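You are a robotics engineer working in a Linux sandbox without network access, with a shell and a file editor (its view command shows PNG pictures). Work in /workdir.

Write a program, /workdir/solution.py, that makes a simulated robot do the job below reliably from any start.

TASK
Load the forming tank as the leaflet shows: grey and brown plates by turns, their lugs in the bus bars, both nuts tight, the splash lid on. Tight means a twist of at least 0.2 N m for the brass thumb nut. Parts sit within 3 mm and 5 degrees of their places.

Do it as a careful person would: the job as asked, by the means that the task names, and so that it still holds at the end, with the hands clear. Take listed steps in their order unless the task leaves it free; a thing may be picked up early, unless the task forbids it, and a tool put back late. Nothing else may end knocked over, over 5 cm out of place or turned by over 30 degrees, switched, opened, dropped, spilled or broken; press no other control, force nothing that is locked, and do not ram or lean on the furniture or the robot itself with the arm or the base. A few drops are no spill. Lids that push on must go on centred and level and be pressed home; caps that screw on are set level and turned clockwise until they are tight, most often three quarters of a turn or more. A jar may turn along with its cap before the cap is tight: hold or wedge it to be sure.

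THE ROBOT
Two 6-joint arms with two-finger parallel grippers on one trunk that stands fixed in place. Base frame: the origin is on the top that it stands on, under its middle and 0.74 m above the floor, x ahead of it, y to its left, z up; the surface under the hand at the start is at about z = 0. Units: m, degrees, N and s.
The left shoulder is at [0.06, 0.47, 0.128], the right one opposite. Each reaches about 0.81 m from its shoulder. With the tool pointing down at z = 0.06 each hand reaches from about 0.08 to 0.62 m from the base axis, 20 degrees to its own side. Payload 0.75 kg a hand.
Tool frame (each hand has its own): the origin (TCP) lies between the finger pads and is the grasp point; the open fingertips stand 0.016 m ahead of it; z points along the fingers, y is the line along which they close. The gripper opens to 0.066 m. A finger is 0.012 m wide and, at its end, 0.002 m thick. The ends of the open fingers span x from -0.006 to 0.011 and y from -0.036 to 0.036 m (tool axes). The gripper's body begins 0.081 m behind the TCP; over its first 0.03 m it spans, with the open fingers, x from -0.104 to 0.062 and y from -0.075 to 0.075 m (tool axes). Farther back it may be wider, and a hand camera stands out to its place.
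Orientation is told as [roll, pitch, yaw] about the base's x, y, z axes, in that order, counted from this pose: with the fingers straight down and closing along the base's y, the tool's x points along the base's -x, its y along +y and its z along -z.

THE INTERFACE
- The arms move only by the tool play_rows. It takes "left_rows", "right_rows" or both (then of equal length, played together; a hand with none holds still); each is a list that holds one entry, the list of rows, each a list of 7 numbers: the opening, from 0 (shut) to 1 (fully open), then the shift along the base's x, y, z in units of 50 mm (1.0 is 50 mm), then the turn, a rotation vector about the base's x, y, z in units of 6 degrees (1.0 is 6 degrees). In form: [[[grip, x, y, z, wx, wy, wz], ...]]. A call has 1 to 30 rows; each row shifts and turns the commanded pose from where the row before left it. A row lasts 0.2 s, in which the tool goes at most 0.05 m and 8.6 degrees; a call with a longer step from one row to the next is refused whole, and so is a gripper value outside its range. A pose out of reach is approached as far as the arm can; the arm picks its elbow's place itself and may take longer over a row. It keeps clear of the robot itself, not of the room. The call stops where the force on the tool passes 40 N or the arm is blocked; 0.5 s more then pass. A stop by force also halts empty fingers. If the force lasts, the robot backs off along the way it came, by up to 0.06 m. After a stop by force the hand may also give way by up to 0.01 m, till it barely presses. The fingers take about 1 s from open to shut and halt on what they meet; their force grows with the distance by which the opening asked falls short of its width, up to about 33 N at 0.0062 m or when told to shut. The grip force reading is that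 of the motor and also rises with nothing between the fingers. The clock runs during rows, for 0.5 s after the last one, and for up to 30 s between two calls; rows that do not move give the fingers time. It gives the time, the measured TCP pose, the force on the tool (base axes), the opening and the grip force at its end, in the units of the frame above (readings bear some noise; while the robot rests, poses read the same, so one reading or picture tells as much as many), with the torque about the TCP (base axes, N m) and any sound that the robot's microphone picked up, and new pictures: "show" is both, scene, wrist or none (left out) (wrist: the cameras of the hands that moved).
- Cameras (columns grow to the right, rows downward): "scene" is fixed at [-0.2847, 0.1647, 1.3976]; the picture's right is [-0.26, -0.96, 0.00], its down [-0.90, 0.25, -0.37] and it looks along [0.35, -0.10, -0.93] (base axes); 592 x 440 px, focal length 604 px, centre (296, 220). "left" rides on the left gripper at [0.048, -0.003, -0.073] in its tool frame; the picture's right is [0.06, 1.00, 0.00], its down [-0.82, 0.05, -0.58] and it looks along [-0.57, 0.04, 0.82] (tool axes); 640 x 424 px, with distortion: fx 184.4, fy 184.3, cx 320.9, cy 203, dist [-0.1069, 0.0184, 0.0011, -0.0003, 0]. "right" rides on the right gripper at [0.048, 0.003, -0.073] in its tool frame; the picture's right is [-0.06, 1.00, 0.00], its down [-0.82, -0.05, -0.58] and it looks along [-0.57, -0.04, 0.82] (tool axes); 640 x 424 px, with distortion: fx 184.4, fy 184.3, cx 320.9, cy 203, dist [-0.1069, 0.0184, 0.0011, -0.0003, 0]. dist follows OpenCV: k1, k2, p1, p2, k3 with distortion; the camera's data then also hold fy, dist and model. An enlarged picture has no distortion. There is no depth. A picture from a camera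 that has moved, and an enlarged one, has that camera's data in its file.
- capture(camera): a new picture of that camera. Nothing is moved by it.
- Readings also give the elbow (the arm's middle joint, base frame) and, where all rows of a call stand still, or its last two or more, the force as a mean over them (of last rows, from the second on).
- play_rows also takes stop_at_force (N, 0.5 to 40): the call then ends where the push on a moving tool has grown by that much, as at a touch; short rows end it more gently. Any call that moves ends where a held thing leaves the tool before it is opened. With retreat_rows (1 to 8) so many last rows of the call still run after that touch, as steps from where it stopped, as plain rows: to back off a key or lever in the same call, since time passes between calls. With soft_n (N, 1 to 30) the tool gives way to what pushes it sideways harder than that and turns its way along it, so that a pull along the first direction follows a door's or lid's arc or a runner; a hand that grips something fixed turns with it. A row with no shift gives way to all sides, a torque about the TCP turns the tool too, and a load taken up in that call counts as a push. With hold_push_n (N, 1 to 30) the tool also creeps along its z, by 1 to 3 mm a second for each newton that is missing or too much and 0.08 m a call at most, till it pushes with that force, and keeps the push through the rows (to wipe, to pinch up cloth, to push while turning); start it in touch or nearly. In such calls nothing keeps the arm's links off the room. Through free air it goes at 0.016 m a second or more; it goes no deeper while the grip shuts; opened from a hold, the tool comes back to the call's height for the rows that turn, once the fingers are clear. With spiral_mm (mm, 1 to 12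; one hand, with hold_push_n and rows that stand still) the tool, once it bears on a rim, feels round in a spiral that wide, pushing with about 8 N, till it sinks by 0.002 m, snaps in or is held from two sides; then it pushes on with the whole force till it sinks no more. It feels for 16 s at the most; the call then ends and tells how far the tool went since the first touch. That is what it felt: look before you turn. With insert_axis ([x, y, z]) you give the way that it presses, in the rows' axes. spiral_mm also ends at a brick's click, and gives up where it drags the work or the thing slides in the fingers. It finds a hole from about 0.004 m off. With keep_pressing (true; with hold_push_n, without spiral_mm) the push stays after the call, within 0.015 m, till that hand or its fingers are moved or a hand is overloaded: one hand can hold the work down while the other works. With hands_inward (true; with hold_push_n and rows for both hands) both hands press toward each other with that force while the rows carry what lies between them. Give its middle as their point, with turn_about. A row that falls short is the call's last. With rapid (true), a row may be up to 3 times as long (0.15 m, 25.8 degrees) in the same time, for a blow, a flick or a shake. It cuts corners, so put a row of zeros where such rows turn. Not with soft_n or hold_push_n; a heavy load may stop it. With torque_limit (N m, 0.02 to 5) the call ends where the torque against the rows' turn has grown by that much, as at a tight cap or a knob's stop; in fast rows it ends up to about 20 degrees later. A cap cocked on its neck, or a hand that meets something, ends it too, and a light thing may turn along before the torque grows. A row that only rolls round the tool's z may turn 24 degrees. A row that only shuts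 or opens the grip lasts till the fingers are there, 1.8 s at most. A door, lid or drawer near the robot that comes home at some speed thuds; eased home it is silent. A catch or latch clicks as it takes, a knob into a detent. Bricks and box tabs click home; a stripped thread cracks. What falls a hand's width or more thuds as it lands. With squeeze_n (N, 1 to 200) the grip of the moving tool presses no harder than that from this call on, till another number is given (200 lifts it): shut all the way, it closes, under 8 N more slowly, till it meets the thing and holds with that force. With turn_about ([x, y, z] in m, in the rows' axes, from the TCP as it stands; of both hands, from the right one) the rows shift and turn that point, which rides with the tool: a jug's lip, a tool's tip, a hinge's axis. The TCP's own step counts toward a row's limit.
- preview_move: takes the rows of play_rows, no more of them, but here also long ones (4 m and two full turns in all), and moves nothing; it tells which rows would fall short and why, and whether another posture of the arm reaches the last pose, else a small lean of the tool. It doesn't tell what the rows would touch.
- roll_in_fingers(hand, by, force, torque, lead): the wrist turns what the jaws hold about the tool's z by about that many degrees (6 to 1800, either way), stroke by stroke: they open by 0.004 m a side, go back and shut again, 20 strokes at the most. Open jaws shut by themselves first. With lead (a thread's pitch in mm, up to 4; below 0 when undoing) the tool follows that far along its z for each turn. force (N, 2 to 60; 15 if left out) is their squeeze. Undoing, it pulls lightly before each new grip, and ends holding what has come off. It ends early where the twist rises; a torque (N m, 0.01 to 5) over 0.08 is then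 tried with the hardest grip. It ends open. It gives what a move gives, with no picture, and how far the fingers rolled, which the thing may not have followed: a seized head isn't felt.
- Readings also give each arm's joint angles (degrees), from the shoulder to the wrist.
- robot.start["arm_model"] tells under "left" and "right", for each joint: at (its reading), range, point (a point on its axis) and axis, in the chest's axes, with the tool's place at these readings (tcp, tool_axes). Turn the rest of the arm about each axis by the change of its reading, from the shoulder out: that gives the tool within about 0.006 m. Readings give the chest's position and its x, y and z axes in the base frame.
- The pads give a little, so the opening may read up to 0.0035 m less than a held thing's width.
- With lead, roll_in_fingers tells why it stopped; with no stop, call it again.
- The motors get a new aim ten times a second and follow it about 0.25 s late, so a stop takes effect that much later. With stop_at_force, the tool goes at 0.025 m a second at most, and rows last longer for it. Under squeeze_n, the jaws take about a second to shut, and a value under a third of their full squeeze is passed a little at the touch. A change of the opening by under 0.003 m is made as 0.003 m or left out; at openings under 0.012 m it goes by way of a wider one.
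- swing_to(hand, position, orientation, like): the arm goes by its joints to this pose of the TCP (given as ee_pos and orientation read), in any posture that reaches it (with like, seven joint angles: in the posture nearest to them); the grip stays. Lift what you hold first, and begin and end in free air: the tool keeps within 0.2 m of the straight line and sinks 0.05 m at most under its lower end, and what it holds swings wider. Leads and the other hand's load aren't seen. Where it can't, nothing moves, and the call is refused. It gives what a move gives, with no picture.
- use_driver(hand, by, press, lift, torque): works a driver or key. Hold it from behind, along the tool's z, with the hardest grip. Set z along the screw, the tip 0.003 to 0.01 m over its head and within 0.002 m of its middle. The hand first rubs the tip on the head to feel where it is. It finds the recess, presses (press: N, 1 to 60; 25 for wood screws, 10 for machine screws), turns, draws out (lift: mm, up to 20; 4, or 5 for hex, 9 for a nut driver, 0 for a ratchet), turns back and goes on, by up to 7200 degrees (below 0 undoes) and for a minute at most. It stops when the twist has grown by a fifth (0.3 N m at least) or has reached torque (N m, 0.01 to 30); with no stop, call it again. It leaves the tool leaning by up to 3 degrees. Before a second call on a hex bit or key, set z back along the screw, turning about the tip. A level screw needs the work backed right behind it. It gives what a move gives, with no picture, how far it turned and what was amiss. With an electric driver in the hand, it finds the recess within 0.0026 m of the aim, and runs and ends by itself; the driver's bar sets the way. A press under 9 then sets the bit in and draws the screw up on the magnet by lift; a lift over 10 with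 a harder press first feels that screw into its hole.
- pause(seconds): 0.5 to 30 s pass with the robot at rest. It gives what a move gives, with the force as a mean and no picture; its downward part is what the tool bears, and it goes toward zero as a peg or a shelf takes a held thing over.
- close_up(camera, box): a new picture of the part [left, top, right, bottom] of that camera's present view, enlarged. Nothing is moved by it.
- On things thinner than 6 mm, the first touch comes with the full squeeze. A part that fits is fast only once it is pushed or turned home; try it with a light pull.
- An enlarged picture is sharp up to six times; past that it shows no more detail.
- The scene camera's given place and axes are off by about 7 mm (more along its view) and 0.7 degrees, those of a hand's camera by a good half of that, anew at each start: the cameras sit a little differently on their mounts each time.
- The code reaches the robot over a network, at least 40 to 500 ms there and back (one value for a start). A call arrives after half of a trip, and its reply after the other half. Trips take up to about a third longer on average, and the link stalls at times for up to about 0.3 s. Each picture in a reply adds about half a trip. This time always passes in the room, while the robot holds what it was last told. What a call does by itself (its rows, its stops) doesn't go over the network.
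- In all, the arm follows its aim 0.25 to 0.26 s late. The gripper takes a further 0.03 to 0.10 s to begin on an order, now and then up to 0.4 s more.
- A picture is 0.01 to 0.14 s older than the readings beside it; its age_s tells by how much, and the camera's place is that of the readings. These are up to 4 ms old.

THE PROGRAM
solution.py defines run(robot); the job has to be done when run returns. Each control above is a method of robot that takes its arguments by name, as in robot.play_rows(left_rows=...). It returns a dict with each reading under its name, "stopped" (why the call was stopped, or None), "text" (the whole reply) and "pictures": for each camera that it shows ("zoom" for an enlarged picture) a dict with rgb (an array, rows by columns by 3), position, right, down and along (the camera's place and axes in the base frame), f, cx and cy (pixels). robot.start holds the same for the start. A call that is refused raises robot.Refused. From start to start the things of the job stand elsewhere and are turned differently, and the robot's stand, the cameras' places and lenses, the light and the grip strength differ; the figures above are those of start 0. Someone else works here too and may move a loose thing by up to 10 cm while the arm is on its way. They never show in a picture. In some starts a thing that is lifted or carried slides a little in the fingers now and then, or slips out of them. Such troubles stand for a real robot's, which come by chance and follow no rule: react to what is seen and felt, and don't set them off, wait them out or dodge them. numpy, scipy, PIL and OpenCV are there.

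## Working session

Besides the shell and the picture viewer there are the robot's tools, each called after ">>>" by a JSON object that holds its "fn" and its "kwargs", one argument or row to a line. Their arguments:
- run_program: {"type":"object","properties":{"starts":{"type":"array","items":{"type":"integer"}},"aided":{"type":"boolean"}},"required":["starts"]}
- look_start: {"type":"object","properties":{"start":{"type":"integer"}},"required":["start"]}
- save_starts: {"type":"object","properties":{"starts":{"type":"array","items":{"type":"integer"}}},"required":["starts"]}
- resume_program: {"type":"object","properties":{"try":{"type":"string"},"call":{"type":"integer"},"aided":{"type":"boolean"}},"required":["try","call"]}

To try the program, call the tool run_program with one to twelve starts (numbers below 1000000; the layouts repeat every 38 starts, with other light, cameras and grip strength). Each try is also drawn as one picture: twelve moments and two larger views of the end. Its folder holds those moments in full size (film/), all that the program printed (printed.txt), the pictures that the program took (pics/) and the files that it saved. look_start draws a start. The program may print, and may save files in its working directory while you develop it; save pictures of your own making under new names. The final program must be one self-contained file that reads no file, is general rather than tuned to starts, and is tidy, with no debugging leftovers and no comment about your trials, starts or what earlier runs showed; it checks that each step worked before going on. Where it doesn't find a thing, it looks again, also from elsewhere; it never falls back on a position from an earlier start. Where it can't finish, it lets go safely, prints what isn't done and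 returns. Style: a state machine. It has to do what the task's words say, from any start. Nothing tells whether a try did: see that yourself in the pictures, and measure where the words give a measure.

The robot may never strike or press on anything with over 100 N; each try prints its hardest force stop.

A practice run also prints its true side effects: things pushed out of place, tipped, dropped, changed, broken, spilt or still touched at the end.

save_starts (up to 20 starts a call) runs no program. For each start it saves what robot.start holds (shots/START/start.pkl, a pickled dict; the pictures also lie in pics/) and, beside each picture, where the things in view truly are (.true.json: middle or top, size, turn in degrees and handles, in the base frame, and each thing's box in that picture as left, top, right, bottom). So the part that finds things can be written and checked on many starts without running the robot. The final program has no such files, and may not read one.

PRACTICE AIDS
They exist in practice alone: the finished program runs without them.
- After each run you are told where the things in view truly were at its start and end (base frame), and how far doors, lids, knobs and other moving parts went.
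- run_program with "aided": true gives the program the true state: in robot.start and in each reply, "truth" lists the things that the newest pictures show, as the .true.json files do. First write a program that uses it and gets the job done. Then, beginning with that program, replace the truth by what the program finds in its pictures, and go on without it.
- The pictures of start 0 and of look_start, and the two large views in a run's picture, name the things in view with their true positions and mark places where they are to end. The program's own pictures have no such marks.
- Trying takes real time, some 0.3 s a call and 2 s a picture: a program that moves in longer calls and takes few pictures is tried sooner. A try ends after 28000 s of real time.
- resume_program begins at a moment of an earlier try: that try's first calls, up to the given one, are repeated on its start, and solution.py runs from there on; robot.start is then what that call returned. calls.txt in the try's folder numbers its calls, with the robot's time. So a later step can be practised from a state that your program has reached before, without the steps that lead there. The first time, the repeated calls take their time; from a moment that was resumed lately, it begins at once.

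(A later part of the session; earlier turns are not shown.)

```bash
cd /workdir; cat p2.py
```

```text
# ---------------------------------------------------------------- the parts, the tank and the hand

SLOT_PITCH, RACK_PITCH = 16 * MM, 34 * MM
TANK_FLOOR, TANK_RIM, LUG_TOP, STUD_TOP, PEDESTAL_TOP = 8 * MM, 92 * MM, 112 * MM, 130 * MM, 103 * MM
RACK_FLOOR, RACK_RIM = 6 * MM, 34 * MM
BAR_TOP, BLOCK_TOP, LID_SEAT, NUT_TOP = 119 * MM, 99 * MM, 91 * MM, 134 * MM
ABOVE_ALL = 146 * MM
POST_X, POST_Y = 27 * MM, 91 * MM
RACKS = {'grey': (pose((-5 * MM, 260 * MM, 0)), 5), 'brown': (pose((-5 * MM, -250 * MM, 0)), 4)}


def tank_shape():
    solids = [box(-56.2, 56.2, -120, 120, 0, 6)]
    for s in (-1, 1):
        solids += [box(s * 39.8, s * 45, -76, 76, 6, 91), box(-45, 45, s * 76, s * 103.8, 6, 91),
                   box(-18, 18, s * 82.5, s * 104, 91, 99.2)]
        for y in range(-72, 73, 16):
            solids.append(np.vstack([box(s * 32, s * 39.8, y - 6.15, y + 6.15, 6, 87.1),
                                     box(s * 32, s * 39.8, y - 3.25, y + 3.25, 6, 92)]))
        for t in (-1, 1):
            solids.append(box(s * 27 - 8.9, s * 27 + 8.9, t * 78, t * 104, 91, 102))
            solids.append(post(s * 27, t * 91, [(4, 102), (4, 129), (3, 130)] if s == t
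                               else [(4, 102), (4, 115), (2, 120)]))
    return Shape(solids)


def rack_shape(slots):
    half = (slots - 1) * 17
    solids = [box(-45, 45, -half - 26, half + 26, 0, 3.6)]
    solids += [box(s * 38.8, s * 42.5, -half - 14, half + 14, 3.6, 34) for s in (-1, 1)]
    ys = [-half - 14, *(y + d for y in range(-half, half + 1, 34) for d in (-3, 3)), half + 14]
    return Shape(solids + [box(-38.8, 38.8, a, b, 3.6, 33.5) for a, b in zip(ys[::2], ys[1::2])])


def finger_edges(width):
    """The straight edges of both fingers that a hand's own camera sees, in the tool's frame."""
    lines = [((-.5, 0, 16), (7.5, 0, 16)), ((-2.2, .15, 14), (-23.5, 6.2, -45)), ((8.9, 2.5, 14), (13.6, 13.2, -10))]
    marks = [((np.array(line) + (0, width / MM / 2, 0)) * (1, s, 1), (1, 0, 0)) for line in lines for s in (-1, 1)]
    return Shape(marks=marks, spacing=1.2)


def hand_shape(width, camera=False, spacing=None):
    """Fingers, rail, wrist and the block behind it, in the tool's frame; the camera only where asked for."""
    finger = [np.vstack([box(-1.5, 8.5, 0, 2, 16, 16), box(-23.5, 20.5, 6, 29, -45, -45)]),
              np.vstack([box(-23, 25, 5, 29, -41, -41), box(-25, 35, 6, 30, -85, -49)])]
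    fingers = [(part + (0, width / MM / 2, 0)) * (1, s, 1) for part in finger for s in (-1, 1)]
    body = [box(-13, 13, -75, 75, -80, -72), box(-30, 25, -76, 76, -110, -80 if camera else -74),
            box(-32, 32, -32, 32, -200, -110), box(-104, -30, -24, 24, -145, -85)]
    return Shape(fingers + body + [box(25, 62, -12, 12, -92, -66)] * camera, spacing=spacing)


TANK = tank_shape()
FIXTURES = sum((rack_shape(slots).at(T) for T, slots in RACKS.values()), TANK)
LUG = Shape([box(21.3, 32.7, -1.5, 1.5, 80, 104)], spacing=1.5)
PLATE_BODY = Shape([box(-38, 38, -1.5, 1.5, 0, 80)], spacing=1.5)
PLATE = PLATE_BODY + LUG
BAR = Shape([box(-103, -80, -8, 8, 0, 16), box(-80, 80, -8, 8, 0, 16), box(80, 103, -8, 8, 0, 16)],
            [(line, (0, 0, 1)) for x in (-91, 91) for line in ring(x, 0, 16, 4.8)], spacing=2)
NUT = Shape([post(0, 0, [(12.8, 4), (12.8, 15)], 24), post(0, 0, [(8.5, 0), (8.5, 4)], 16)],
            [(line, (0, 0, 1)) for line in ring(0, 0, 15, 4.3)], spacing=1.5)
LID = Shape([box(-81, 81, -16.5, 16.5, 0, 4), box(-19.4, 19.4, -5.8, 5.8, 4, 39.7)], spacing=2)
HAND = hand_shape(40 * MM, camera=True, spacing=12)
LEAFLET = Shape([np.vstack([box(-210, 210, -96, 96, 0, 0), box(-210, 210, -52, -50, 265, 265)])])
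ROBOT = Shape([post(0, 0, [(46, 0), (46, 40), (35, 90)]), post(0, 0, [(30, 90), (30, 400)])]
              + [post(60, y, [(118, 0), (118, 15), (88, 80), (88, 170)]) for y in (-470, 470)], spacing=None)


# ---------------------------------------------------------------- colours

TINTS = {'blue': (115, 22, .2), 'red': (-8, 14, .6), 'green': (-126, 20, .36), 'brass': (-67, 12, .5),
         'grey': (-55, 10, .2), 'brown': (-39, 8, .42)}


def has_colour(tints, colour):
    hue, tolerance, least = TINTS[colour]
    red, blue = tints[..., 0], tints[..., 1]
    return (np.abs(wrap(np.degrees(np.arctan2(blue, red)) - hue)) < tolerance) & (np.hypot(red, blue) > least)


def table_tint(view):
    tints = view.tints()
    blueness = tints[..., 1] - tints[..., 0]
    return np.median(tints[(blueness > .08) & (blueness < .6) & (tints[..., 1] > .02) & (view.rgb[..., 1] > 70)], 0)


class Plan:
    """What a view shows of a level plane, seen from straight above."""
    CELL = 2 * MM

    def __init__(self, view, z, reach=.5):
        steps = np.arange(-reach, reach, self.CELL)
        x, y = np.meshgrid(view.T[0, 3] + steps, view.T[1, 3] + steps)
        self.points = np.stack([x, y, np.full_like(x, z)], -1)
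        self.uv = view.project(self.points).astype(np.float32)
        self.seen = view.shows(self.points, 1) & (self.sample(view.rgb).max(-1) > 45)
        self.tints = self.sample(view.tints()) - view.table

    def sample(self, image):
        return cv2.remap(image, self.uv, None, cv2.INTER_LINEAR)

    def mask(self, colour):
        return (has_colour(self.tints, colour) & self.seen).astype(np.uint8)

    def tank(self):
        """The tank's pose, as its four coloured pedestals tell it."""
        shares = {side: cv2.blur(self.mask(colour).astype(np.float32), (8, 11))
                  for side, colour in ((1, 'blue'), (-1, 'red'))}
        found = []
        for yaw in range(-30, 31, 2):
            total = 0
            for side, share in shares.items():
                for y, weight in ((-POST_Y, 1), (0, -2), (POST_Y, 1)):
                    dx, dy, _ = np.round(turn(yaw) @ (side * POST_X, y, 0) / self.CELL).astype(int)
                    total = total + weight * np.roll(share, (-dy, -dx), (0, 1))
            i = np.unravel_index(total.argmax(), total.shape)
            found.append((total[i], pose(self.points[i] * (1, 1, 0), turn(yaw))))
        return max(found, key=lambda f: f[0])[1]

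    def blobs(self, colour):
        """(pose, length, width, share of bare table round it) for each patch of a colour."""
        mask = cv2.morphologyEx(self.mask(colour), cv2.MORPH_CLOSE, np.ones((3, 3)))
        bare = np.linalg.norm(self.tints, axis=-1) < .1
        found = []
        for contour in cv2.findContours(mask, cv2.RETR_EXTERNAL, cv2.CHAIN_APPROX_SIMPLE)[0]:
            if cv2.contourArea(contour) < 25:
                continue
            centre, (a, b), yaw = cv2.minAreaRect(contour)
            around = np.zeros_like(mask)
            cv2.drawContours(around, [contour], 0, 1, 16)
            cv2.drawContours(around, [contour], 0, 0, 6)
            around = (around > 0) & (mask == 0) & self.seen
            T = pose((*(self.points[0, 0, :2] + np.array(centre) * self.CELL), 0), turn(yaw + 90 * (b > a)))
            found.append((T, max(a, b) * self.CELL, min(a, b) * self.CELL, bare[around].sum() / max(around.sum(), 1)))
        return found


# ---------------------------------------------------------------- the arms

DOWN = np.diag([-1.0, 1.0, -1.0])
UPPER_ARM, FOREARM, WRIST_TO_TCP = np.array([.0595, 0, .3]), .3, .2
FULL_OPENING = 66 * MM
PINCH = np.array([0, 0, 12]) * MM


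def hand_pose(p, yaw=0.0, pitch=0.0, roll=0.0):
    return pose(p, turn(yaw, pitch, roll) @ DOWN)


def forward(side, q):
    """The tool's pose in the base frame for six joint angles; side is 1 for the left arm, -1 for the right."""
    R = turn(-side * q[0], q[1])
    p = (.06, side * .47, .128) + R @ UPPER_ARM
    R = R @ turn(0, q[2])
    p = p + FOREARM * R[:, 2]
    R = R @ turn(-side * q[3], q[4]) @ turn(-side * q[5])
    return pose(p + WRIST_TO_TCP * R[:, 2], R)


def backward(side, T):
    """Joint angles for a pose; one that is too far away is met as nearly as a slightly bent elbow allows."""
    w = T[:3, 3] - WRIST_TO_TCP * T[:3, 2] - (.06, side * .47, .128)
    upper, crook = np.linalg.norm(UPPER_ARM), np.arctan2(UPPER_ARM[0], UPPER_ARM[2])
    bend = np.arccos(np.clip((w @ w - upper ** 2 - FOREARM ** 2) / (2 * upper * FOREARM), -1, .96))
    lean = np.arctan2(np.hypot(*w[:2]), w[2]) - np.arctan2(FOREARM * np.sin(bend), upper + FOREARM * np.cos(bend))
    waist, shoulder, elbow = np.degrees([np.arctan2(w[1], w[0]), lean - crook, bend + crook])
    M = turn(waist, shoulder + elbow).T @ T[:3, :3]
    wrist = np.degrees([np.arctan2(M[1, 2], M[0, 2]), np.arccos(np.clip(M[2, 2], -1, 1)), np.arctan2(M[2, 1], -M[2, 0])])
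    return np.array([-side * waist, shoulder, elbow, -side * wrist[0], wrist[1], -side * wrist[2]])


class Calibration:
    """A running estimate of the tank's place (x, y, yaw) and of each joint's reading error."""
    JOINT_DOUBT = [2, 2, 2, 3, 3, 3]

    def __init__(self):
        self.x = np.zeros(15)
        self.P = np.diag([500.0, 500, 10] + self.JOINT_DOUBT * 2) ** 2

    def forget(self, side):
        joints, none = self.JOINT_DOUBT, [0] * 6
        self.P = self.P + np.diag([5, 5, 1] + (joints + none if side > 0 else none + joints)) ** 2

    def station(self, x=None):
        x = self.x if x is None else x
        return pose((x[0] * MM, x[1] * MM, 0), turn(x[2]))

    def errors(self, side, x=None):
        return (self.x if x is None else x)[3:9] if side > 0 else (self.x if x is None else x)[9:]

    def tool(self, side, q, x=None):
        return inv(self.station(x)) @ forward(side, q + self.errors(side, x))

    def slopes(self, side, q):
        T = self.tool(side, q)
        return np.array([gap(self.tool(side, q, self.x + d), T) / UNIT for d in np.eye(15) * .01]).T / .01

    def doubt(self, side, q):
        H = self.slopes(side, q)
        return np.sqrt(np.diag(H @ self.P @ H.T))

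    def learn(self, side, q, tool, spread):
        before = self.x
        for _ in range(2):
            H = self.slopes(side, q)
            noise = np.diag(spread ** 2 + np.array([1.2] * 3 + [.35] * 3) ** 2)
            K = self.P @ H.T @ np.linalg.inv(H @ self.P @ H.T + noise)
            self.x = before + K @ (gap(tool, self.tool(side, q)) / UNIT + H @ (self.x - before))
        self.P = self.P - K @ H @ self.P + np.diag([0] * 3 + [.02] * 12) ** 2


class Arm:
    """One arm, moved by the true pose of its tool.

    Friction lets each joint trail its aim, so the aim is kept ahead of the wanted angle in the joint's way
    of travel (`lead`, from -1 to 1), on top of the steady sag.
    """
    LOWEST, HIGHEST = (-170, -100, 33, -170, 5, -168), (170, 67, 165, 170, 122, 168)
    MAST_DISTANCE = .09

    def __init__(self, robot, name, calibration):
        self.robot, self.name, self.calibration = robot, name, calibration
        self.side = 1 if name == 'left' else -1
        self.read(robot.start)
        self.opening = self.width
        self.fix, self.lead = np.zeros(6), np.zeros(6)
        self.aim = self.aim_for(self.q)
        self.wide = View(robot.start['pictures'][name])
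        self.mount = inv(forward(self.side, self.q)) @ self.wide.given
        self.table = None

    def read(self, reply):
        self.q = np.delete(reply[self.name + '_joint angles'], 2)
        self.width = reply[self.name + '_grip_width']
        self.force = np.array(reply[self.name + '_wrist_force'])
        self.torque = reply[self.name + '_moment'][2]

    @property
    def tool(self):
        return nudged(self.calibration.tool(self.side, self.q), self.fix)

    def found_at(self, tool, spread):
        self.calibration.learn(self.side, self.q, tool, spread)
        self.fix = gap(tool, self.calibration.tool(self.side, self.q))

    def joints(self, T):
        return backward(self.side, self.calibration.station() @ nudged(T, -self.fix)) - self.calibration.errors(self.side)

    def reaches(self, *poses):
        q = np.array([self.joints(T) for T in poses])
        shoulder = np.array([.06, self.side * .47])
        for T in poses:
            out = apply(self.calibration.station() @ T, (0, 0, -WRIST_TO_TCP))[:2] - shoulder
            if np.linalg.norm(shoulder + out * np.clip(-shoulder @ out / (out @ out), 0, 1)) < self.MAST_DISTANCE:
                return False
        return bool(((q > self.LOWEST) & (q < self.HIGHEST)).all())

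    def aim_for(self, q):
        upper, fore = np.sin(np.radians([q[1] + 11, q[1] + q[2]]))
        sag = np.array([0, -.9 * upper - .7 * fore, -.6 * fore, 0, 0, 0])
        friction = np.array([.07, .1 + .4 * (upper + fore), .45, .12, .2, .15])
        return forward(self.side, q + sag + self.lead * friction)

    def way(self, poses, step):
        """Joint angles row by row along straight lines through the poses, resting a row at each."""
        def spell(T):
            q, (yaw, pitch, roll) = self.joints(T), angles(T[:3, :3] @ DOWN)
            unwound = self.side * (q[5] - q[0])
            return np.r_[T[:3, 3], unwound + wrap(yaw - unwound), pitch, roll]

        corners, rows = [spell(T) for T in (self.tool, *poses)], []
        for a, b in zip(corners, corners[1:]):
            n = int(np.ceil(max(np.linalg.norm((b - a)[:3]) / step, np.linalg.norm((b - a)[3:]) / 7.5, 1)))
            rows += [self.joints(hand_pose(c[:3], *c[3:])) for c in np.linspace(a, b, n + 1)[1:]]
            rows.append(rows[-1])
        return rows

    def play(self, rows, **options):
        for first in range(0, len(rows), 30):
            reply = self.robot.play_rows(**{self.name + '_rows': [rows[first:first + 30]]}, **options)
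            self.read(reply)
            if reply['stopped']:
                self.aim, self.lead = forward(self.side, self.q), np.zeros(6)
                break
            if 'out of reach' in reply['text']:
                self.aim = self.aim_for(self.q)
        return reply

    def row(self, step=np.zeros(6)):
        return [min(self.opening / FULL_OPENING, 1.0), *map(float, np.r_[step[:3] / .05, step[3:] / 6])]

    def go(self, *poses, step=.04, touching=False, **options):
        """Move through the poses; False if the move was stopped."""
        rows, last = [], self.q
        for q in self.way(poses, step):
            self.lead = np.clip(self.lead + (q - last) / .1, -1, 1)
            aim = self.aim_for(np.minimum(q, (175, 69, 175, 175, 124, 175)))
            change = gap(aim, self.aim)
            n = int(max(np.linalg.norm(change[:3]) / .049, np.linalg.norm(change[3:]) / 8.5)) + 1
            rows += [self.row(change / n)] * n
            self.aim, last = aim, q
        if self.play(rows, **options)['stopped']:
            return False
        if not touching:
            lag = gap(self.aim_for(self.q), self.aim)
            self.aim = nudged(self.aim, lag * (.6 if np.linalg.norm(lag[:3]) < 8 * MM else 1))
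        return True

    def settle(self, T, within=(1.5, 1.5, 3), point=(0, 0, 0), tilt=1.0, tries=4, push=40):
        """Nudge the tool until a point on it is within so many mm of where pose T puts it, or it bears on something."""
        for attempt in range(tries + 1):
            miss = apply(self.tool, point) - apply(T, point)
            if (abs(miss) < np.array(within) * MM).all() and abs(gap(self.tool, T)[3:]).max() < tilt:
                return True
            if attempt < tries and self.force[2] < push:
                self.go(T, step=.01)
        return False

    def roll(self, angle, rate=22.0, **options):
        """Turn the wrist alone about the tool's z, so many degrees a row; False if that was stopped."""
        n = int(np.ceil(abs(angle) / rate))
        step = np.r_[0, 0, 0, self.aim[:3, 2] * angle / n]
        self.aim = nudged(self.aim, step * n)
        return not self.play([self.row(step)] * n, **options)['stopped']

    def grip(self, opening, **options):
        self.opening = opening
        self.play([self.row()] * 2, **options)

    def view(self, points=None):
        """A new picture from the hand's camera: all of it, or enlarged to the part that holds the points."""
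        self.wide.T = self.tool @ self.mount
        if points is None:
            view = View(self.robot.capture(camera=self.name)['pictures'][self.name])
        else:
            C = apply(inv(self.wide.T), points)
            C[:, 2] = np.maximum(C[:, 2], np.hypot(C[:, 0], C[:, 1]) / 2)
            uv = self.wide.project(apply(self.wide.T, C)).clip(0, self.wide.size)
            half = self.wide.size * np.clip((np.ptp(uv, axis=0) / self.wide.size).max() / 2, .09, .5)
            middle = ((uv.min(0) + uv.max(0)) / 2).clip(half, self.wide.size - half)
            frame = [int(v) for v in (*(middle - half), *(middle + half))]
            view = View(self.robot.close_up(camera=self.name, box=frame)['pictures']['zoom'])
        view.T, view.table = self.wide.T, self.table
        return view
```

```bash
cd /workdir; cat p1.py; cat dev.py
```

```text
"""Load the forming tank: plates, bus bars, thumb nuts and splash lid.

The arms are soft and their readings are some degrees off, so all fine work goes by sight. Edge models
of the parts are fitted to the hand cameras' pictures: the tank tells where a hand truly is, and the idle
hand watches from the side while a part is lined up. Poses are 4x4 matrices in the tank's frame (origin on
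the table under its middle, x from the red to the blue side), in m; the parts' drawings are in mm.
"""
import cv2
import numpy as np
from scipy.spatial import ConvexHull
from scipy.spatial.transform import Rotation

MM = 0.001
UNIT = np.array([MM, MM, MM, 1, 1, 1])


# ---------------------------------------------------------------- poses

def pose(p=(0, 0, 0), R=None):
    T = np.eye(4)
    T[:3, 3] = p
    if R is not None:
        T[:3, :3] = R
    return T


def turn(yaw=0.0, pitch=0.0, roll=0.0):
    return Rotation.from_euler('ZYX', [yaw, pitch, roll], degrees=True).as_matrix()


def angles(R):
    return Rotation.from_matrix(R).as_euler('ZYX', degrees=True)


def rotvec(R):
    return Rotation.from_matrix(R).as_rotvec(degrees=True)


def inv(T):
    return pose(-T[:3, :3].T @ T[:3, 3], T[:3, :3].T)


def apply(T, P):
    return np.asarray(P, float) @ T[:3, :3].T + T[:3, 3]


def twist(x):
    """The pose for a shift (m) and a rotation vector (degrees)."""
    return pose(x[:3], Rotation.from_rotvec(x[3:], degrees=True).as_matrix())


def gap(A, B):
    """Shift and rotation vector that take pose B to pose A."""
    return np.r_[A[:3, 3] - B[:3, 3], rotvec(A[:3, :3] @ B[:3, :3].T)]


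def nudged(T, x):
    """The pose that differs from T by the gap x."""
    return pose(T[:3, 3] + x[:3], twist(x)[:3, :3] @ T[:3, :3])


def shifted(T, x=0.0, y=0.0, z=0.0):
    return pose((x, y, z)) @ T


def raised(T, mm):
    return T @ pose((0, 0, mm * MM))


def at_height(T, z):
    return shifted(T, z=z - T[2, 3])


def wrap(angle, period=360.0):
    return (angle + period / 2) % period - period / 2


# ---------------------------------------------------------------- edge models

def box(x0, x1, y0, y1, z0, z1):
    return np.array([[x, y, z] for x in (x0, x1) for y in (y0, y1) for z in (z0, z1)], float)


def post(x, y, rings, sides=12):
    a = np.arange(sides) * 2 * np.pi / sides
    return np.vstack([np.c_[x + r * np.cos(a), y + r * np.sin(a), np.full(sides, z)] for r, z in rings])


def ring(x, y, z, radius):
    corners = post(x, y, [(radius, z)], 16)
    return list(zip(corners, np.roll(corners, 1, 0)))


class Shape:
    """Convex solids and marks on them, with points sampled along all edges.

    A row of `edges` holds a point, the edge's direction and the normals of the two faces that meet there.
    """

    def __init__(self, solids=(), marks=(), spacing=3.0):
        self.hulls, rows = [], []

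        def sample(a, b, n1, n2):
            length = np.linalg.norm(b - a)
            n = max(1, round(length / (spacing * max(1, np.sqrt(length / 25)))))
            rows.extend([(a + (b - a) * t) * MM, (b - a) / length, n1, n2] for t in (np.arange(n) + .5) / n)

        for corners in solids:
            hull = ConvexHull(corners)
            normals = hull.equations[:, :3]
            self.hulls.append(np.unique(hull.equations.round(5), axis=0) * [1, 1, 1, MM])
            for i, k in np.argwhere(hull.neighbors > np.arange(len(normals))[:, None]):
                j = hull.neighbors[i, k]
                if spacing and normals[i] @ normals[j] < 0.9995:
                    sample(*corners[np.delete(hull.simplices[i], k)], normals[i], normals[j])
        for (a, b), normal in marks:
            sample(np.array(a, float), np.array(b, float), normal, normal)
        self.edges = np.array(rows, float).reshape(-1, 4, 3)

    def at(self, T):
        moved = Shape()
        moved.edges = self.edges @ T[:3, :3].T
        moved.edges[:, 0] += T[:3, 3]
        moved.hulls = [planes @ inv(T) for planes in self.hulls]
        return moved

    def __add__(self, other):
        both = Shape()
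        both.edges = np.concatenate([self.edges, other.edges])
        both.hulls = self.hulls + other.hulls
        return both

    def grown(self, margin):
        bigger = Shape()
        bigger.hulls = [planes - (0, 0, 0, margin) for planes in self.hulls]
        return bigger

    def distance(self, other):
        """Roughly how far the other shape's edges stay from these solids; below zero where they cut in."""
        points = other.edges[:, 0]
        return min((points @ planes[:, :3].T + planes[:, 3]).max(1).min() for planes in self.hulls)

    def hides(self, eye, points):
        """Which of the points lie in or behind one of the solids."""
        if not self.hulls or not len(points):
            return np.zeros(len(points), bool)
        planes = np.vstack(self.hulls).astype(np.float32)
        first = np.cumsum([0] + [len(h) for h in self.hulls[:-1]])
        near = planes[:, :3] @ eye.astype(np.float32) + planes[:, 3]
        far = points.astype(np.float32) @ planes[:, :3].T + planes[:, 3]
        t = near / np.where(near == far, 1e-9, near - far)
        enter = np.maximum.reduceat(np.where(near > 0, np.where(far > 0, 2, t), 0), first, axis=1)
        leave = np.minimum.reduceat(np.where((near <= 0) & (far > 0), t, 1), first, axis=1)
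        return (enter < leave).any(1)


# ---------------------------------------------------------------- pictures and fitting

class View:
    """A picture, the camera's pose, the table's tint in it, and what stands in front of the things looked for."""

    def __init__(self, picture):
        self.rgb = picture['rgb']
        self.f, self.centre = picture['f'], np.array([picture['cx'], picture['cy']])
        self.dist = picture.get('dist')
        self.size = np.array(self.rgb.shape[1::-1])
        axes = np.array([picture['right'], picture['down'], picture['along']]).T
        self.given = pose(picture['position'], Rotation.from_matrix(axes).as_matrix())
        self.T = self.given
        self.screen = self.hands = Shape()
        self.table = self._tints = self._gradients = self._edge_maps = None

    def project(self, points):
        C = apply(inv(self.T), points)
        xy = C[..., :2] / np.maximum(C[..., 2:], 1e-4)
        if self.dist is not None:
            k1, k2, p1, p2, k3 = self.dist
            x, y = xy[..., 0], xy[..., 1]
            r2 = x * x + y * y
            gain = 1 + r2 * (k1 + r2 * (k2 + r2 * k3))
            xy = np.stack([x * gain + 2 * p1 * x * y + p2 * (r2 + 2 * x * x),
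                           y * gain + p1 * (r2 + 2 * y * y) + 2 * p2 * x * y], -1)
        return self.centre + self.f * xy

    def shows(self, points, margin=4):
        C = apply(inv(self.T), points)
        uv = self.project(points)
        ahead = (C[..., 2] > 0.015) & (np.hypot(C[..., 0], C[..., 1]) < 2.2 * C[..., 2])
        return ahead & (uv > margin).all(-1) & (uv < self.size - 1 - margin).all(-1)

    def gradients(self):
        if self._gradients is None:
            smooth = cv2.GaussianBlur(np.log(self.rgb.astype(np.float32) + 40), (0, 0), 0.9)
            self._gradients = [cv2.Sobel(smooth, -1, *d, ksize=3, scale=1 / 8) for d in ((1, 0), (0, 1))]
        return self._gradients

    def tints(self):
        """Red and blue against green, as logarithms: much the same in light and shade."""
        if self._tints is None:
            log = np.log(cv2.GaussianBlur(self.rgb.astype(np.float32), (0, 0), .8) + 8)
            self._tints = log[..., [0, 2]] - log[..., 1:2]
        return self._tints

    def edge_maps(self):
        """For each of eight directions, how near a pixel is to an edge that runs that way."""
        if self._edge_maps is None:
            maps = []
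            for a in np.arange(8, dtype=np.float32) * np.float32(np.pi / 8):
                e = edge_strength(*self.gradients(), np.cos(a), np.sin(a))
                e = cv2.GaussianBlur(cv2.dilate(e / (e + FAINT_EDGE), np.ones((3, 3))), (0, 0), 1.5)
                maps.append(e - 0.7 * cv2.blur(e, (25, 25)))
            self._edge_maps = np.array(maps)
        return self._edge_maps

    def colours(self, points):
        """The tints, as against the table's, at those of the points that show."""
        points = points[self.shows(points)]
        u, v = self.project(points[~self.screen.hides(self.T[:3, 3], points)]).round().astype(int).T
        return self.tints()[v, u] - self.table

    def outline(self, shape, T):
        """The edge points that show when the shape has pose T: their places on it, and their directions."""
        P, D, n1, n2 = shape.edges.transpose(1, 0, 2)
        eye = apply(inv(T), self.T[:3, 3])
        sight = (eye - P) / np.linalg.norm(eye - P, axis=1)[:, None]
        front1, front2, bend = (sight * n1).sum(1) >= 0, (sight * n2).sum(1) >= 0, (n1 * n2).sum(1)
        drawn = (front1 ^ front2) | (front1 & ((bend < 0.8) | (bend > 0.9999)))
        i = np.flatnonzero(drawn & (np.abs((sight * D).sum(1)) < 0.992) & self.shows(apply(T, P)))
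        outside = P[i] + 0.15 * MM * (n1[i] + n2[i])
        i = i[~shape.hides(eye, outside) & ~self.screen.hides(self.T[:3, 3], apply(T, outside))]
        uv, normal = self.trace(T, P[i], D[i])
        i = i[np.unique(np.c_[uv // 4, abs(normal[:, 0]) > .7], axis=0, return_index=True)[1]]
        return P[i], D[i]

    def trace(self, T, P, D):
        """Pixels and edge normals of an outline."""
        uv = self.project(apply(T, P))
        along = self.project(apply(T, P + MM * D)) - uv
        along /= np.linalg.norm(along, axis=1)[:, None] + 1e-12
        return uv, along[:, ::-1] * [-1, 1]

    def edges_near(self, uv, normal, reach):
        """Offsets (pixels along each normal) and weights of the four best edges near each point."""
        steps = np.arange(-reach, reach + .01, .5)
        line = uv[:, None] + steps[:, None] * normal[:, None]
        along = (normal[:, ::-1] * [1, -1])[:, None]
        gx, gy = [sum(cv2.remap(g, (line + d * along).astype(np.float32), None, cv2.INTER_LINEAR)
                      for d in (-2, 0, 2)) / 3 for g in self.gradients()]
        e = np.sqrt(edge_strength(gx, gy, normal[:, 0, None, None], normal[:, 1, None, None]))
        before, here, after = e[:, :-2], e[:, 1:-1], e[:, 2:]
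        peak = (here > before) & (here >= after)
        offset = steps[1:-1] + .25 * (before - after) / np.where(peak, before - 2 * here + after, -1)
        weight = peak * here ** 2 / (here ** 2 + FAINT_EDGE)
        best = np.argsort(-weight * np.exp(-.5 * (offset / reach) ** 2), axis=1)[:, :4]
        return np.take_along_axis(offset, best, 1), np.take_along_axis(weight, best, 1)


FAINT_EDGE = 0.015 ** 2


def edge_strength(gx, gy, nx, ny):
    across, along = gx * nx + gy * ny, gy * nx - gx * ny
    return np.maximum((across * across - 3 * along * along).sum(-1), 0)


class Fit:
    """The pose A * twist(x) * B at which a shape's edges best match the views.

    sigma (three in mm, three in degrees) tells how far x may be from zero. `score` is the share of the
    outline that was found, `count` its number of points, and `spread` the uncertainty that is left.
    """

    def __init__(self, views, shape, A, sigma, B=np.eye(4), search=1500):
        self.A, self.B = A, B
        self.sigma = np.array(sigma, float) * UNIT
        self.x, self.score, self.count, self.spread = np.zeros(6), 0.0, 0, np.array(sigma, float)
        self.scores = [0.0] * len(views)  #D
        if self.look(views, shape):
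            starts = [self.x] + (self.search(search) if search else [])
            self.x = max((self.refine(x, (4, 2, 1)) for x in starts),
                         key=lambda r: r[1].mean() - .002 * ((r[0] / self.sigma) ** 2).sum())[0]
            if self.look(views, shape):
                self.x, found, cov = self.refine(self.x, (1.5, .8))
                self.score, self.count = found.mean(), len(found)
                self.spread = np.sqrt(np.diag(cov)) * sigma
                parts = np.split(found, np.cumsum([len(P) for _, P, _ in self.outlines])[:-1])  #D
                by_view = {view: part.mean() for (view, _, _), part in zip(self.outlines, parts)}  #D
                self.scores = [by_view.get(view, 0.0) for view in views]  #D
        self.T = self.pose(self.x)

    def pose(self, x):
        return self.A @ twist(x) @ self.B

    def look(self, views, shape):
        outlines = [(view, *view.outline(shape, self.pose(self.x))) for view in views]
        self.outlines = [o for o in outlines if len(o[1]) >= 8]
        return bool(self.outlines)

    def search(self, count):
        """A few distinct, promising values of x, found by breeding random ones."""
        rng = np.random.default_rng(0)
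        samples = []
        for view, P, D in self.outlines:
            some = rng.permutation(len(P))[:200]
            normal = view.trace(self.pose(self.x), P[some], D[some])[1]
            direction = np.round(np.arctan2(normal[:, 1], normal[:, 0]) * 8 / np.pi).astype(int) % 8
            samples.append((view, apply(self.B, P[some]), direction))

        def pixels(X, view, P):
            R = self.A[:3, :3] @ Rotation.from_rotvec(X[:, 3:], degrees=True).as_matrix()
            return view.project(P @ R.transpose(0, 2, 1) + apply(self.A, X[:, None, :3]))

        def best(X, n):
            merit = -.002 * len(samples) * ((X / self.sigma) ** 2).sum(1)
            for view, P, direction in samples:
                uv = pixels(X, view, P).round()
                inside = uv.clip(0, view.size - 1).astype(int)
                hits = view.edge_maps()[direction, inside[..., 1], inside[..., 0]]
                merit += (hits * (inside == uv).all(-1)).mean(1)
            return X[np.argsort(-merit)[:n]]

        X = rng.normal(size=(count, 6)) * self.sigma
        for spread in (.45, .3, .2, .12, .07):
            X = best(X, count // 25)
            X = np.vstack([X, np.repeat(X, 12, 0) + rng.normal(size=(12 * len(X), 6)) * self.sigma * spread])
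        X = best(X, count // 10)
        places = np.concatenate([pixels(X, view, P[:30]) for view, P, _ in samples], 1)
        kept = []
        for k in range(len(X)):
            if all(np.abs(places[k] - places[j]).mean() > 2 for j in kept):
                kept.append(k)
        return list(X[kept[:4]])

    def refine(self, x, widths):
        """Draw the outline onto nearby edges, letting each point choose among them ever more narrowly."""
        for width in widths:
            traces = [(view, P, *view.trace(self.pose(x), P, D)) for view, P, D in self.outlines]
            near = [view.edges_near(uv, normal, max(3, 2.5 * width)) for view, _, uv, normal in traces]
            offset, weight = map(np.vstack, zip(*near))
            J = np.array([np.concatenate([((view.project(apply(self.pose(x + d), P)) - uv) * normal).sum(1)
                                          for view, P, uv, normal in traces])
                          for d in np.diag(self.sigma * 1e-3)]).T / 1e-3
            step = np.zeros(6)
            for _ in range(6):
                miss = offset - (J @ step)[:, None]
                belief = weight * np.exp(-.5 * (miss / width) ** 2)
                trust = 1 / (belief.sum(1) + .25) / (2 * max(width, 1)) ** 2
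                H = (J.T * (trust * belief.sum(1))) @ J + np.eye(6)
                step += np.linalg.solve(H, J.T @ (trust * (belief * miss).sum(1)) - x / self.sigma - step)
            x = x + step * self.sigma
        found = (weight * np.exp(-.5 * (offset - (J @ step)[:, None]) ** 2)).max(1)
        return x, found, np.linalg.inv(H)
"""dev wrapper: logs calls, draws fits, replays"""
import pickle,os,sys,time,traceback,numpy as np,cv2,builtins
np.set_printoptions(precision=2,suppress=True,linewidth=200)
def draw(view,items):
    im=((view.rgb/255.)**.75*255).astype('uint8').copy()
    for (T,P,D),col in items:
        uv,n=view.trace(T,P,D)
        for p in uv[np.isfinite(uv).all(1)&(abs(uv)<5000).all(1)]: cv2.circle(im,tuple(np.round(p*16).astype(int)),9,col,-1,cv2.LINE_AA,4)
    return im
class Rec:
    def __init__(s,r,log=None):
        s.r=r;s.n=0;s.replay=log;s.t0=time.time();s.busy=0
        if log is None: s.start=r.start;s.Refused=r.Refused;s.f=open('log.pkl','wb');pickle.dump(s.pack(dict(r.start)),s.f)
        else: s.f=open(log,'rb');s.start=s.unpack(pickle.load(s.f));s.Refused=type('Refused',(Exception,),{})
        s.last=s.start;s.truth=s.start.get('truth')
    def pack(s,r):
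        r=dict(r);r['pictures']={k:{**v,'rgb':cv2.imencode('.png',v['rgb'],[cv2.IMWRITE_PNG_COMPRESSION,1])[1]} for k,v in (r.get('pictures') or {}).items()};return r
    def unpack(s,r):
        for v in r['pictures'].values(): v['rgb']=cv2.imdecode(v['rgb'],1)
        return r
    def __getattr__(s,name):
        if name.startswith('_'): raise AttributeError(name)
        def call(**k):
            s.n+=1;t=time.time()
            if s.replay:
                nm,_,r,_=pickle.load(s.f);r=s.unpack(r)
                if nm!=name: raise SystemExit(f'replay diverged at {s.n}: {nm} vs {name}')
            else:
                r=getattr(s.r,name)(**k);pickle.dump((name,k,s.pack(r),s.extra() if 'extra' in s.__dict__ else None),s.f);s.f.flush()
            s.busy+=time.time()-t
            if r.get('truth'): s.truth=r['truth']
            if r.get('t') is not None: s.last=r
            if r.get('stopped'): (s.pr if 'torque grew' in r['stopped'] else print)('  STOPPED',s.n,name,r['stopped'][:150])
            if 'sound' in r.get('text','') or name not in('play_rows','capture','close_up'): print('  TEXT',name,[l for l in r['text'].split('\n') if not l.startswith(('left_','right_','chest','t:','truth'))])
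            return r
        return call
def wrap(G,body=None,out='.'):
    def run(robot,log=None):
        R=Rec(robot,log);os.makedirs(out+'/fits',exist_ok=True);Fit=G['Fit'];init=Fit.__init__;U=np.array([1e3]*3+[1]*3)
        lf=open(out+'/log.txt','w')
        def pr(*a,**k):
            builtins.print('[%d %.0fs]'%(R.n,R.last['t']),*a,flush=True,file=lf)
            if str(a[0]).startswith(('Trouble','SLID','MOVED','Not','Done','The')): builtins.print('[%d %.0fs]'%(R.n,R.last['t']),*a,flush=True)
        G['print']=builtins.print if body and not G.get('QUIET') and 0 else pr;R.pr=pr
        fl=open(out+'/fits.txt','w')
        vi=G['View'].__init__
        def vinit(s,p): vi(s,p);s.n=R.n;s.items=[]
        G['View'].__init__=vinit
        def finit(s,views,shape,A,sigma,*a,**k):
            t=time.time();init(s,views,shape,A,sigma,*a,**k);who=sys._getframe(1).f_code.co_name+'<'+sys._getframe(2).f_code.co_name
            builtins.print(R.n,who,[v.n for v in views],np.round(s.scores,2),[len(o[1]) for o in s.outlines],'x',s.x*U,'sig',np.array(sigma,float),'left',s.spread,'%.1fs'%(time.time()-t),file=fl,flush=True)
            for v,P,D in s.outlines:
                v.items.append(((s.T,P,D,v.T),[(255,0,255),(0,255,0),(255,255,0),(0,255,255)][min(len(v.items),1+len(v.items)%3) if len(v.items) else 0]))
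                T0=v.T;its=[((T0@G['inv'](Tv)@T,P,D),c) for (T,P,D,Tv),c in v.items]
                cv2.imwrite(out+'/fits/%04d.jpg'%v.n,draw(v,its)[...,::-1],[cv2.IMWRITE_JPEG_QUALITY,92])
        Fit.__init__=finit
        if G.get('CK'):
            import cloud;job=cloud.load(G,G['CK']);job.robot=R
            for a in job.arms: a.robot=R
        else: job=G['Job'](R)
        G['JOB']=job
        R.extra=lambda:{a.name:(a.aim.copy(),a.lead.copy(),None,a.q.copy(),a.tool,sys._getframe(3).f_code.co_name,sys._getframe(4).f_code.co_name) for a in job.arms}
        def save(name):
            for a in job.arms: a.robot=None
            job.robot=None
            import cloud;cloud.dump(job,G,out+'/ck/%04d_%s.pkl'%(R.n,name))
            job.robot=R
            for a in job.arms: a.robot=R
        os.makedirs(out+'/ck',exist_ok=True)
        def hook(name):
            f=getattr(G['Job'],name)
            def g(s,*a,**k): save(name);return f(s,*a,**k)
            g.__name__=name;setattr(G['Job'],name,g)
        for n in ('choose','tighten','insert','recover','count_plates','find_plate'):
            if hasattr(G['Job'],n): hook(n)
        try:
            (body or G['Job'].run)(job)
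        except Exception: traceback.print_exc(file=sys.stdout)
        builtins.print('real %.0f s, in calls %.0f s, cpu %.0f s, calls %d, cal'%(time.time()-R.t0,R.busy,time.process_time(),R.n),job.calibration.x)
    return run
if __name__=='__main__':
    d=sys.argv[1];G={'__name__':'sol'};exec(compile(open('main.py').read(),'main.py','exec'),G)
    os.makedirs('rp',exist_ok=True);wrap(G,None,'rp')(None,f'runs/{d}/log.pkl')
```

```bash
cd /workdir; ls runs/028_start40 runs/028_start40/film; cat runs/028_start40/printed.txt; ls runs/028_start40/pics | head -5; grep -n "" runs/028_start40/calls.txt | tail -5; cat mont.py
```

```text
runs/028_start40:
calls.txt
film
film.png
pics
printed.txt
solution.py

runs/028_start40/film:
00_0s.png
01_53s.png
02_77s.png
03_100s.png
04_126s.png
05_158s.png
06_190s.png
07_237s.png
08_294s.png
09_368s.png
10_460s.png
11_557s.png
Trouble: the brown plate is not seen at its place
Trouble: the brown plate is not found
Trouble: the brown plate is not found
Trouble: no grip leads to the brown plate in slot 8
Trouble: the fingers do not get down to the brown plate
Trouble: the fingers do not get down to the brown plate
Trouble: the fingers do not get down to the brown plate
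Trouble: the fingers do not get down to the brown plate
Not done: brown plate in slot 8, blue bar, red bar, nut on the blue bar, nut on the red bar, splash lid
000_left.json
000_left.png
000_right.json
000_right.png
000_scene.json
379:379 549.1 s play_rows
380:380 550.5 s play_rows
381:381 551.8 s play_rows
382:382 555.2 s play_rows
383:383 557.1 s play_rows
import sys
from PIL import Image
def mont(files,out,cols=2,scale=1.0):
    ims=[Image.open(f).convert('RGB') if isinstance(f,str) else Image.fromarray(f) for f in files]
    ims=[i.resize((int(i.width*scale),int(i.height*scale)),Image.LANCZOS) for i in ims]
    w=max(i.width for i in ims);h=max(i.height for i in ims)
    rows=(len(ims)+cols-1)//cols
    M=Image.new('RGB',(w*cols,h*rows))
    for k,i in enumerate(ims): M.paste(i,((k%cols)*w,(k//cols)*h))
    M.save(out)
if __name__=='__main__':
    mont(sys.argv[4:],sys.argv[1],int(sys.argv[2]),float(sys.argv[3]))
```

View /workdir/v/a.png

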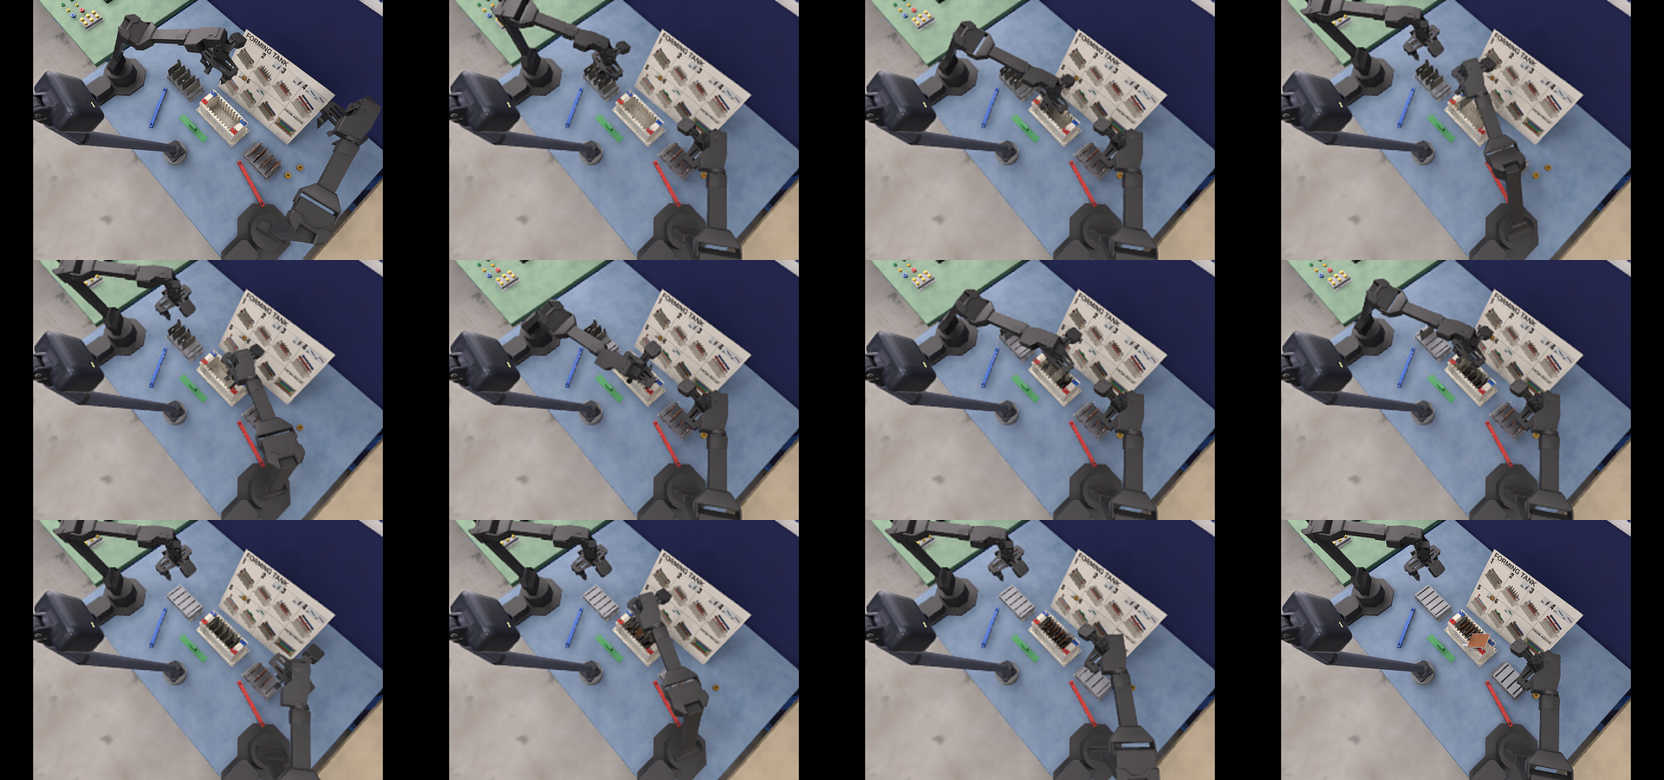

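```bash
cd /workdir; ls runs/028_start40/pics/*.png | sed 's/.*\///' | tr '\n' ' '; echo; sed -n 275,383p runs/028_start40/calls.txt | tr '\n' ';'
```

```text
000_left.png 000_right.png 000_scene.png 003_left.png 004_right.png 008_left.png 009_zoom.png 012_left.png 013_zoom.png 015_right.png 016_zoom.png 019_right.png 020_zoom.png 023_zoom.png 031_zoom.png 032_zoom.png 035_zoom.png 036_zoom.png 040_zoom.png 041_zoom.png 044_zoom.png 045_zoom.png 053_zoom.png 054_zoom.png 059_zoom.png 067_zoom.png 068_zoom.png 070_zoom.png 071_zoom.png 081_zoom.png 082_zoom.png 086_zoom.png 087_zoom.png 090_zoom.png 091_zoom.png 098_zoom.png 099_zoom.png 105_zoom.png 113_zoom.png 114_zoom.png 118_zoom.png 119_zoom.png 121_zoom.png 122_zoom.png 124_zoom.png 125_zoom.png 132_zoom.png 133_zoom.png 137_zoom.png 143_zoom.png 144_zoom.png 147_zoom.png 148_zoom.png 150_zoom.png 151_zoom.png 153_zoom.png 154_zoom.png 161_zoom.png 162_zoom.png 165_zoom.png 172_zoom.png 173_zoom.png 175_zoom.png 176_zoom.png 179_zoom.png 180_zoom.png 182_zoom.png 183_zoom.png 190_zoom.png 191_zoom.png 195_zoom.png 202_zoom.png 203_zoom.png 205_zoom.png 206_zoom.png 210_zoom.png 211_zoom.png 213_zoom.png 214_zoom.png 220_zoom.png 221_zoom.png 226_zoom.png 234_zoom.png 235_zoom.png 237_zoom.png 238_zoom.png 240_zoom.png 241_zoom.png 243_zoom.png 244_zoom.png 251_zoom.png 252_zoom.png 255_zoom.png 261_zoom.png 262_zoom.png 265_zoom.png 266_zoom.png 268_zoom.png 269_zoom.png 271_zoom.png 272_zoom.png 278_zoom.png 279_zoom.png 283_zoom.png 290_zoom.png 291_zoom.png 295_zoom.png 296_zoom.png 299_zoom.png 300_zoom.png 302_zoom.png 303_zoom.png 309_zoom.png 310_zoom.png 314_zoom.png 321_zoom.png 322_zoom.png 325_zoom.png 326_zoom.png 329_zoom.png 330_zoom.png 333_zoom.png 334_zoom.png 340_zoom.png 341_zoom.png 345_zoom.png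 347_zoom.png 351_zoom.png 353_zoom.png 356_zoom.png 358_zoom.png 361_zoom.png 363_zoom.png 365_zoom.png 367_zoom.png 369_zoom.png 372_zoom.png 375_zoom.png 377_zoom.png 380_zoom.png 382_zoom.png 384_zoom.png 395_zoom.png 406_zoom.png 417_zoom.png 
275 384.2 s close_up;276 386.2 s play_rows;277 392.5 s play_rows;278 392.6 s close_up;279 394.4 s play_rows;280 395.7 s play_rows;281 396.7 s play_rows;282 397.9 s play_rows;283 399.4 s play_rows;284 400.8 s play_rows;285 400.9 s close_up;286 401.6 s close_up;287 402.9 s play_rows;288 409.6 s play_rows;289 409.7 s close_up;290 410.4 s close_up;291 411.9 s play_rows;292 412.9 s play_rows;293 413.1 s close_up;294 413.7 s close_up;295 415.6 s play_rows;296 415.8 s close_up;297 416.3 s close_up;298 419.9 s play_rows;299 421.3 s play_rows;300 422.7 s play_rows;301 424.2 s play_rows;302 425.3 s play_rows;303 425.4 s close_up;304 426.0 s close_up;305 427.7 s play_rows;306 431.2 s play_rows;307 432.4 s play_rows;308 432.6 s close_up;309 434.2 s play_rows;310 434.3 s close_up;311 436.3 s play_rows;312 437.5 s play_rows;313 437.6 s close_up;314 439.4 s play_rows;315 439.6 s close_up;316 443.0 s play_rows;317 444.0 s play_rows;318 444.1 s close_up;319 445.8 s play_rows;320 445.9 s close_up;321 447.6 s play_rows;322 448.6 s play_rows;323 448.8 s close_up;324 450.5 s play_rows;325 450.6 s close_up;326 453.9 s play_rows;327 454.0 s close_up;328 455.7 s play_rows;329 455.8 s close_up;330 457.8 s play_rows;331 457.9 s close_up;332 459.6 s play_rows;333 459.7 s close_up;334 466.3 s play_rows;335 467.5 s play_rows;336 467.6 s close_up;337 469.4 s play_rows;338 469.5 s close_up;339 471.4 s play_rows;340 472.7 s play_rows;341 472.8 s close_up;342 474.6 s play_rows;343 474.7 s close_up;344 481.8 s play_rows;345 481.9 s close_up;346 484.0 s play_rows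;347 485.9 s play_rows;348 487.3 s play_rows;349 489.3 s play_rows;350 490.5 s play_rows;351 492.1 s play_rows;352 495.3 s play_rows;353 497.0 s play_rows;354 503.3 s play_rows;355 503.4 s close_up;356 506.1 s play_rows;357 507.2 s play_rows;358 508.2 s play_rows;359 509.2 s play_rows;360 510.6 s play_rows;361 511.9 s play_rows;362 515.4 s play_rows;363 517.1 s play_rows;364 522.9 s play_rows;365 523.0 s close_up;366 526.2 s play_rows;367 527.3 s play_rows;368 528.3 s play_rows;369 529.3 s play_rows;370 530.5 s play_rows;371 531.7 s play_rows;372 535.0 s play_rows;373 536.9 s play_rows;374 543.1 s play_rows;375 543.2 s close_up;376 546.0 s play_rows;377 547.0 s play_rows;378 548.1 s play_rows;379 549.1 s play_rows;380 550.5 s play_rows;381 551.8 s play_rows;382 555.2 s play_rows;383 557.1 s play_rows;
```

```bash
cd /workdir; P=runs/028_start40/pics; python3 mont.py v/a.png 4 0.62 $P/314_zoom.png $P/321_zoom.png $P/322_zoom.png $P/325_zoom.png $P/326_zoom.png $P/329_zoom.png $P/330_zoom.png $P/333_zoom.png $P/334_zoom.png $P/340_zoom.png $P/341_zoom.png $P/345_zoom.png
```

```text
(no output)
```

View /workdir/v/a.png

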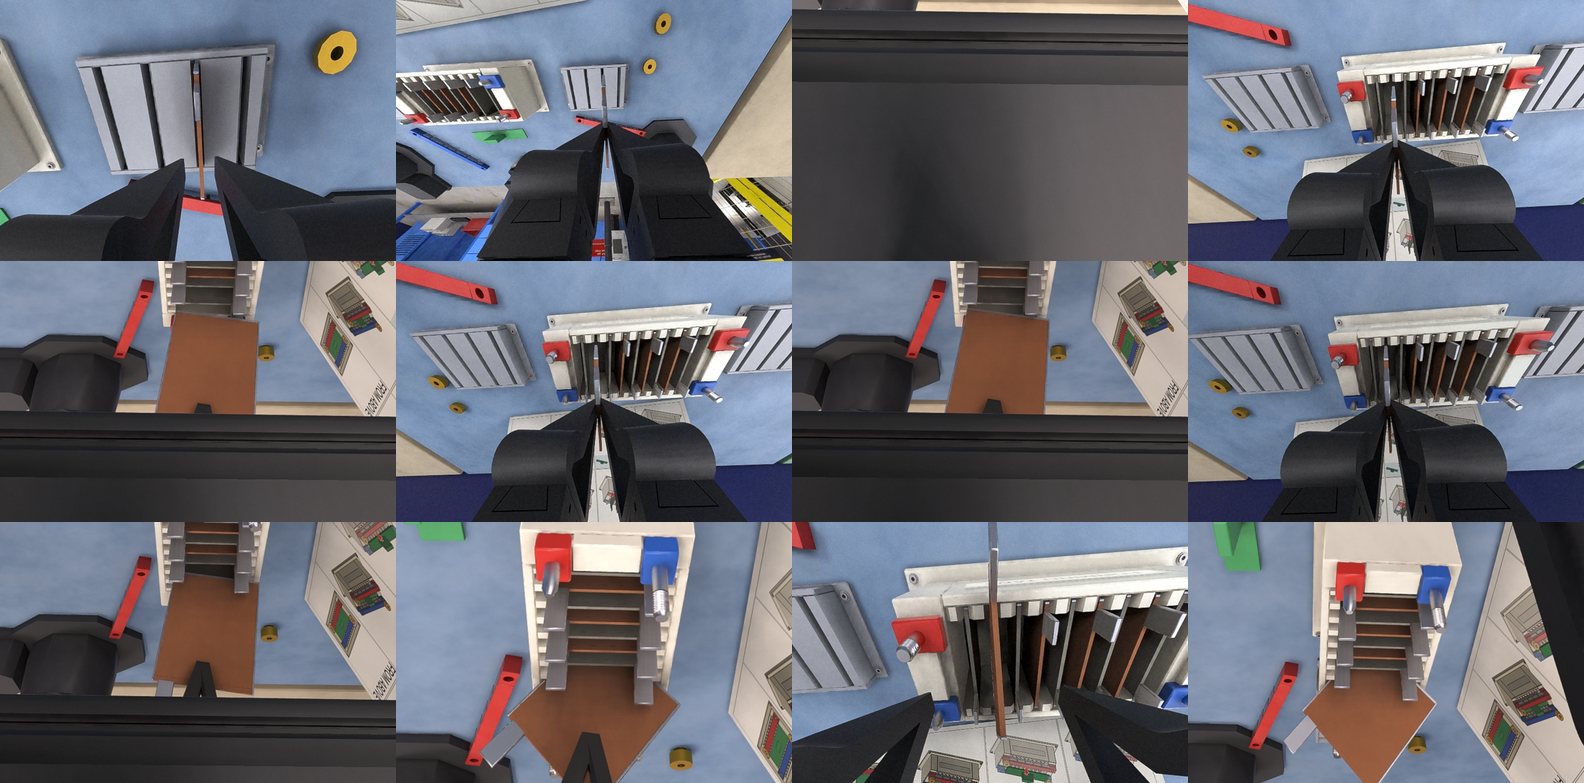

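```bash
cd /workdir; P=runs/028_start40/pics; python3 mont.py v/a.png 2 1.2 $P/329_zoom.png $P/330_zoom.png $P/333_zoom.png $P/334_zoom.png; cat rpl.py | head -40
```

```text
import sys,dev,os
G={'__name__':'sol'};exec(compile(open('main.py').read(),'main.py','exec'),G)
body=None
if len(sys.argv)>2: exec(open(sys.argv[2]).read(),G);body=G['BODY']
os.makedirs('rp',exist_ok=True);dev.wrap(G,body,'rp')(None,f'runs/{sys.argv[1]}/log.pkl')
```

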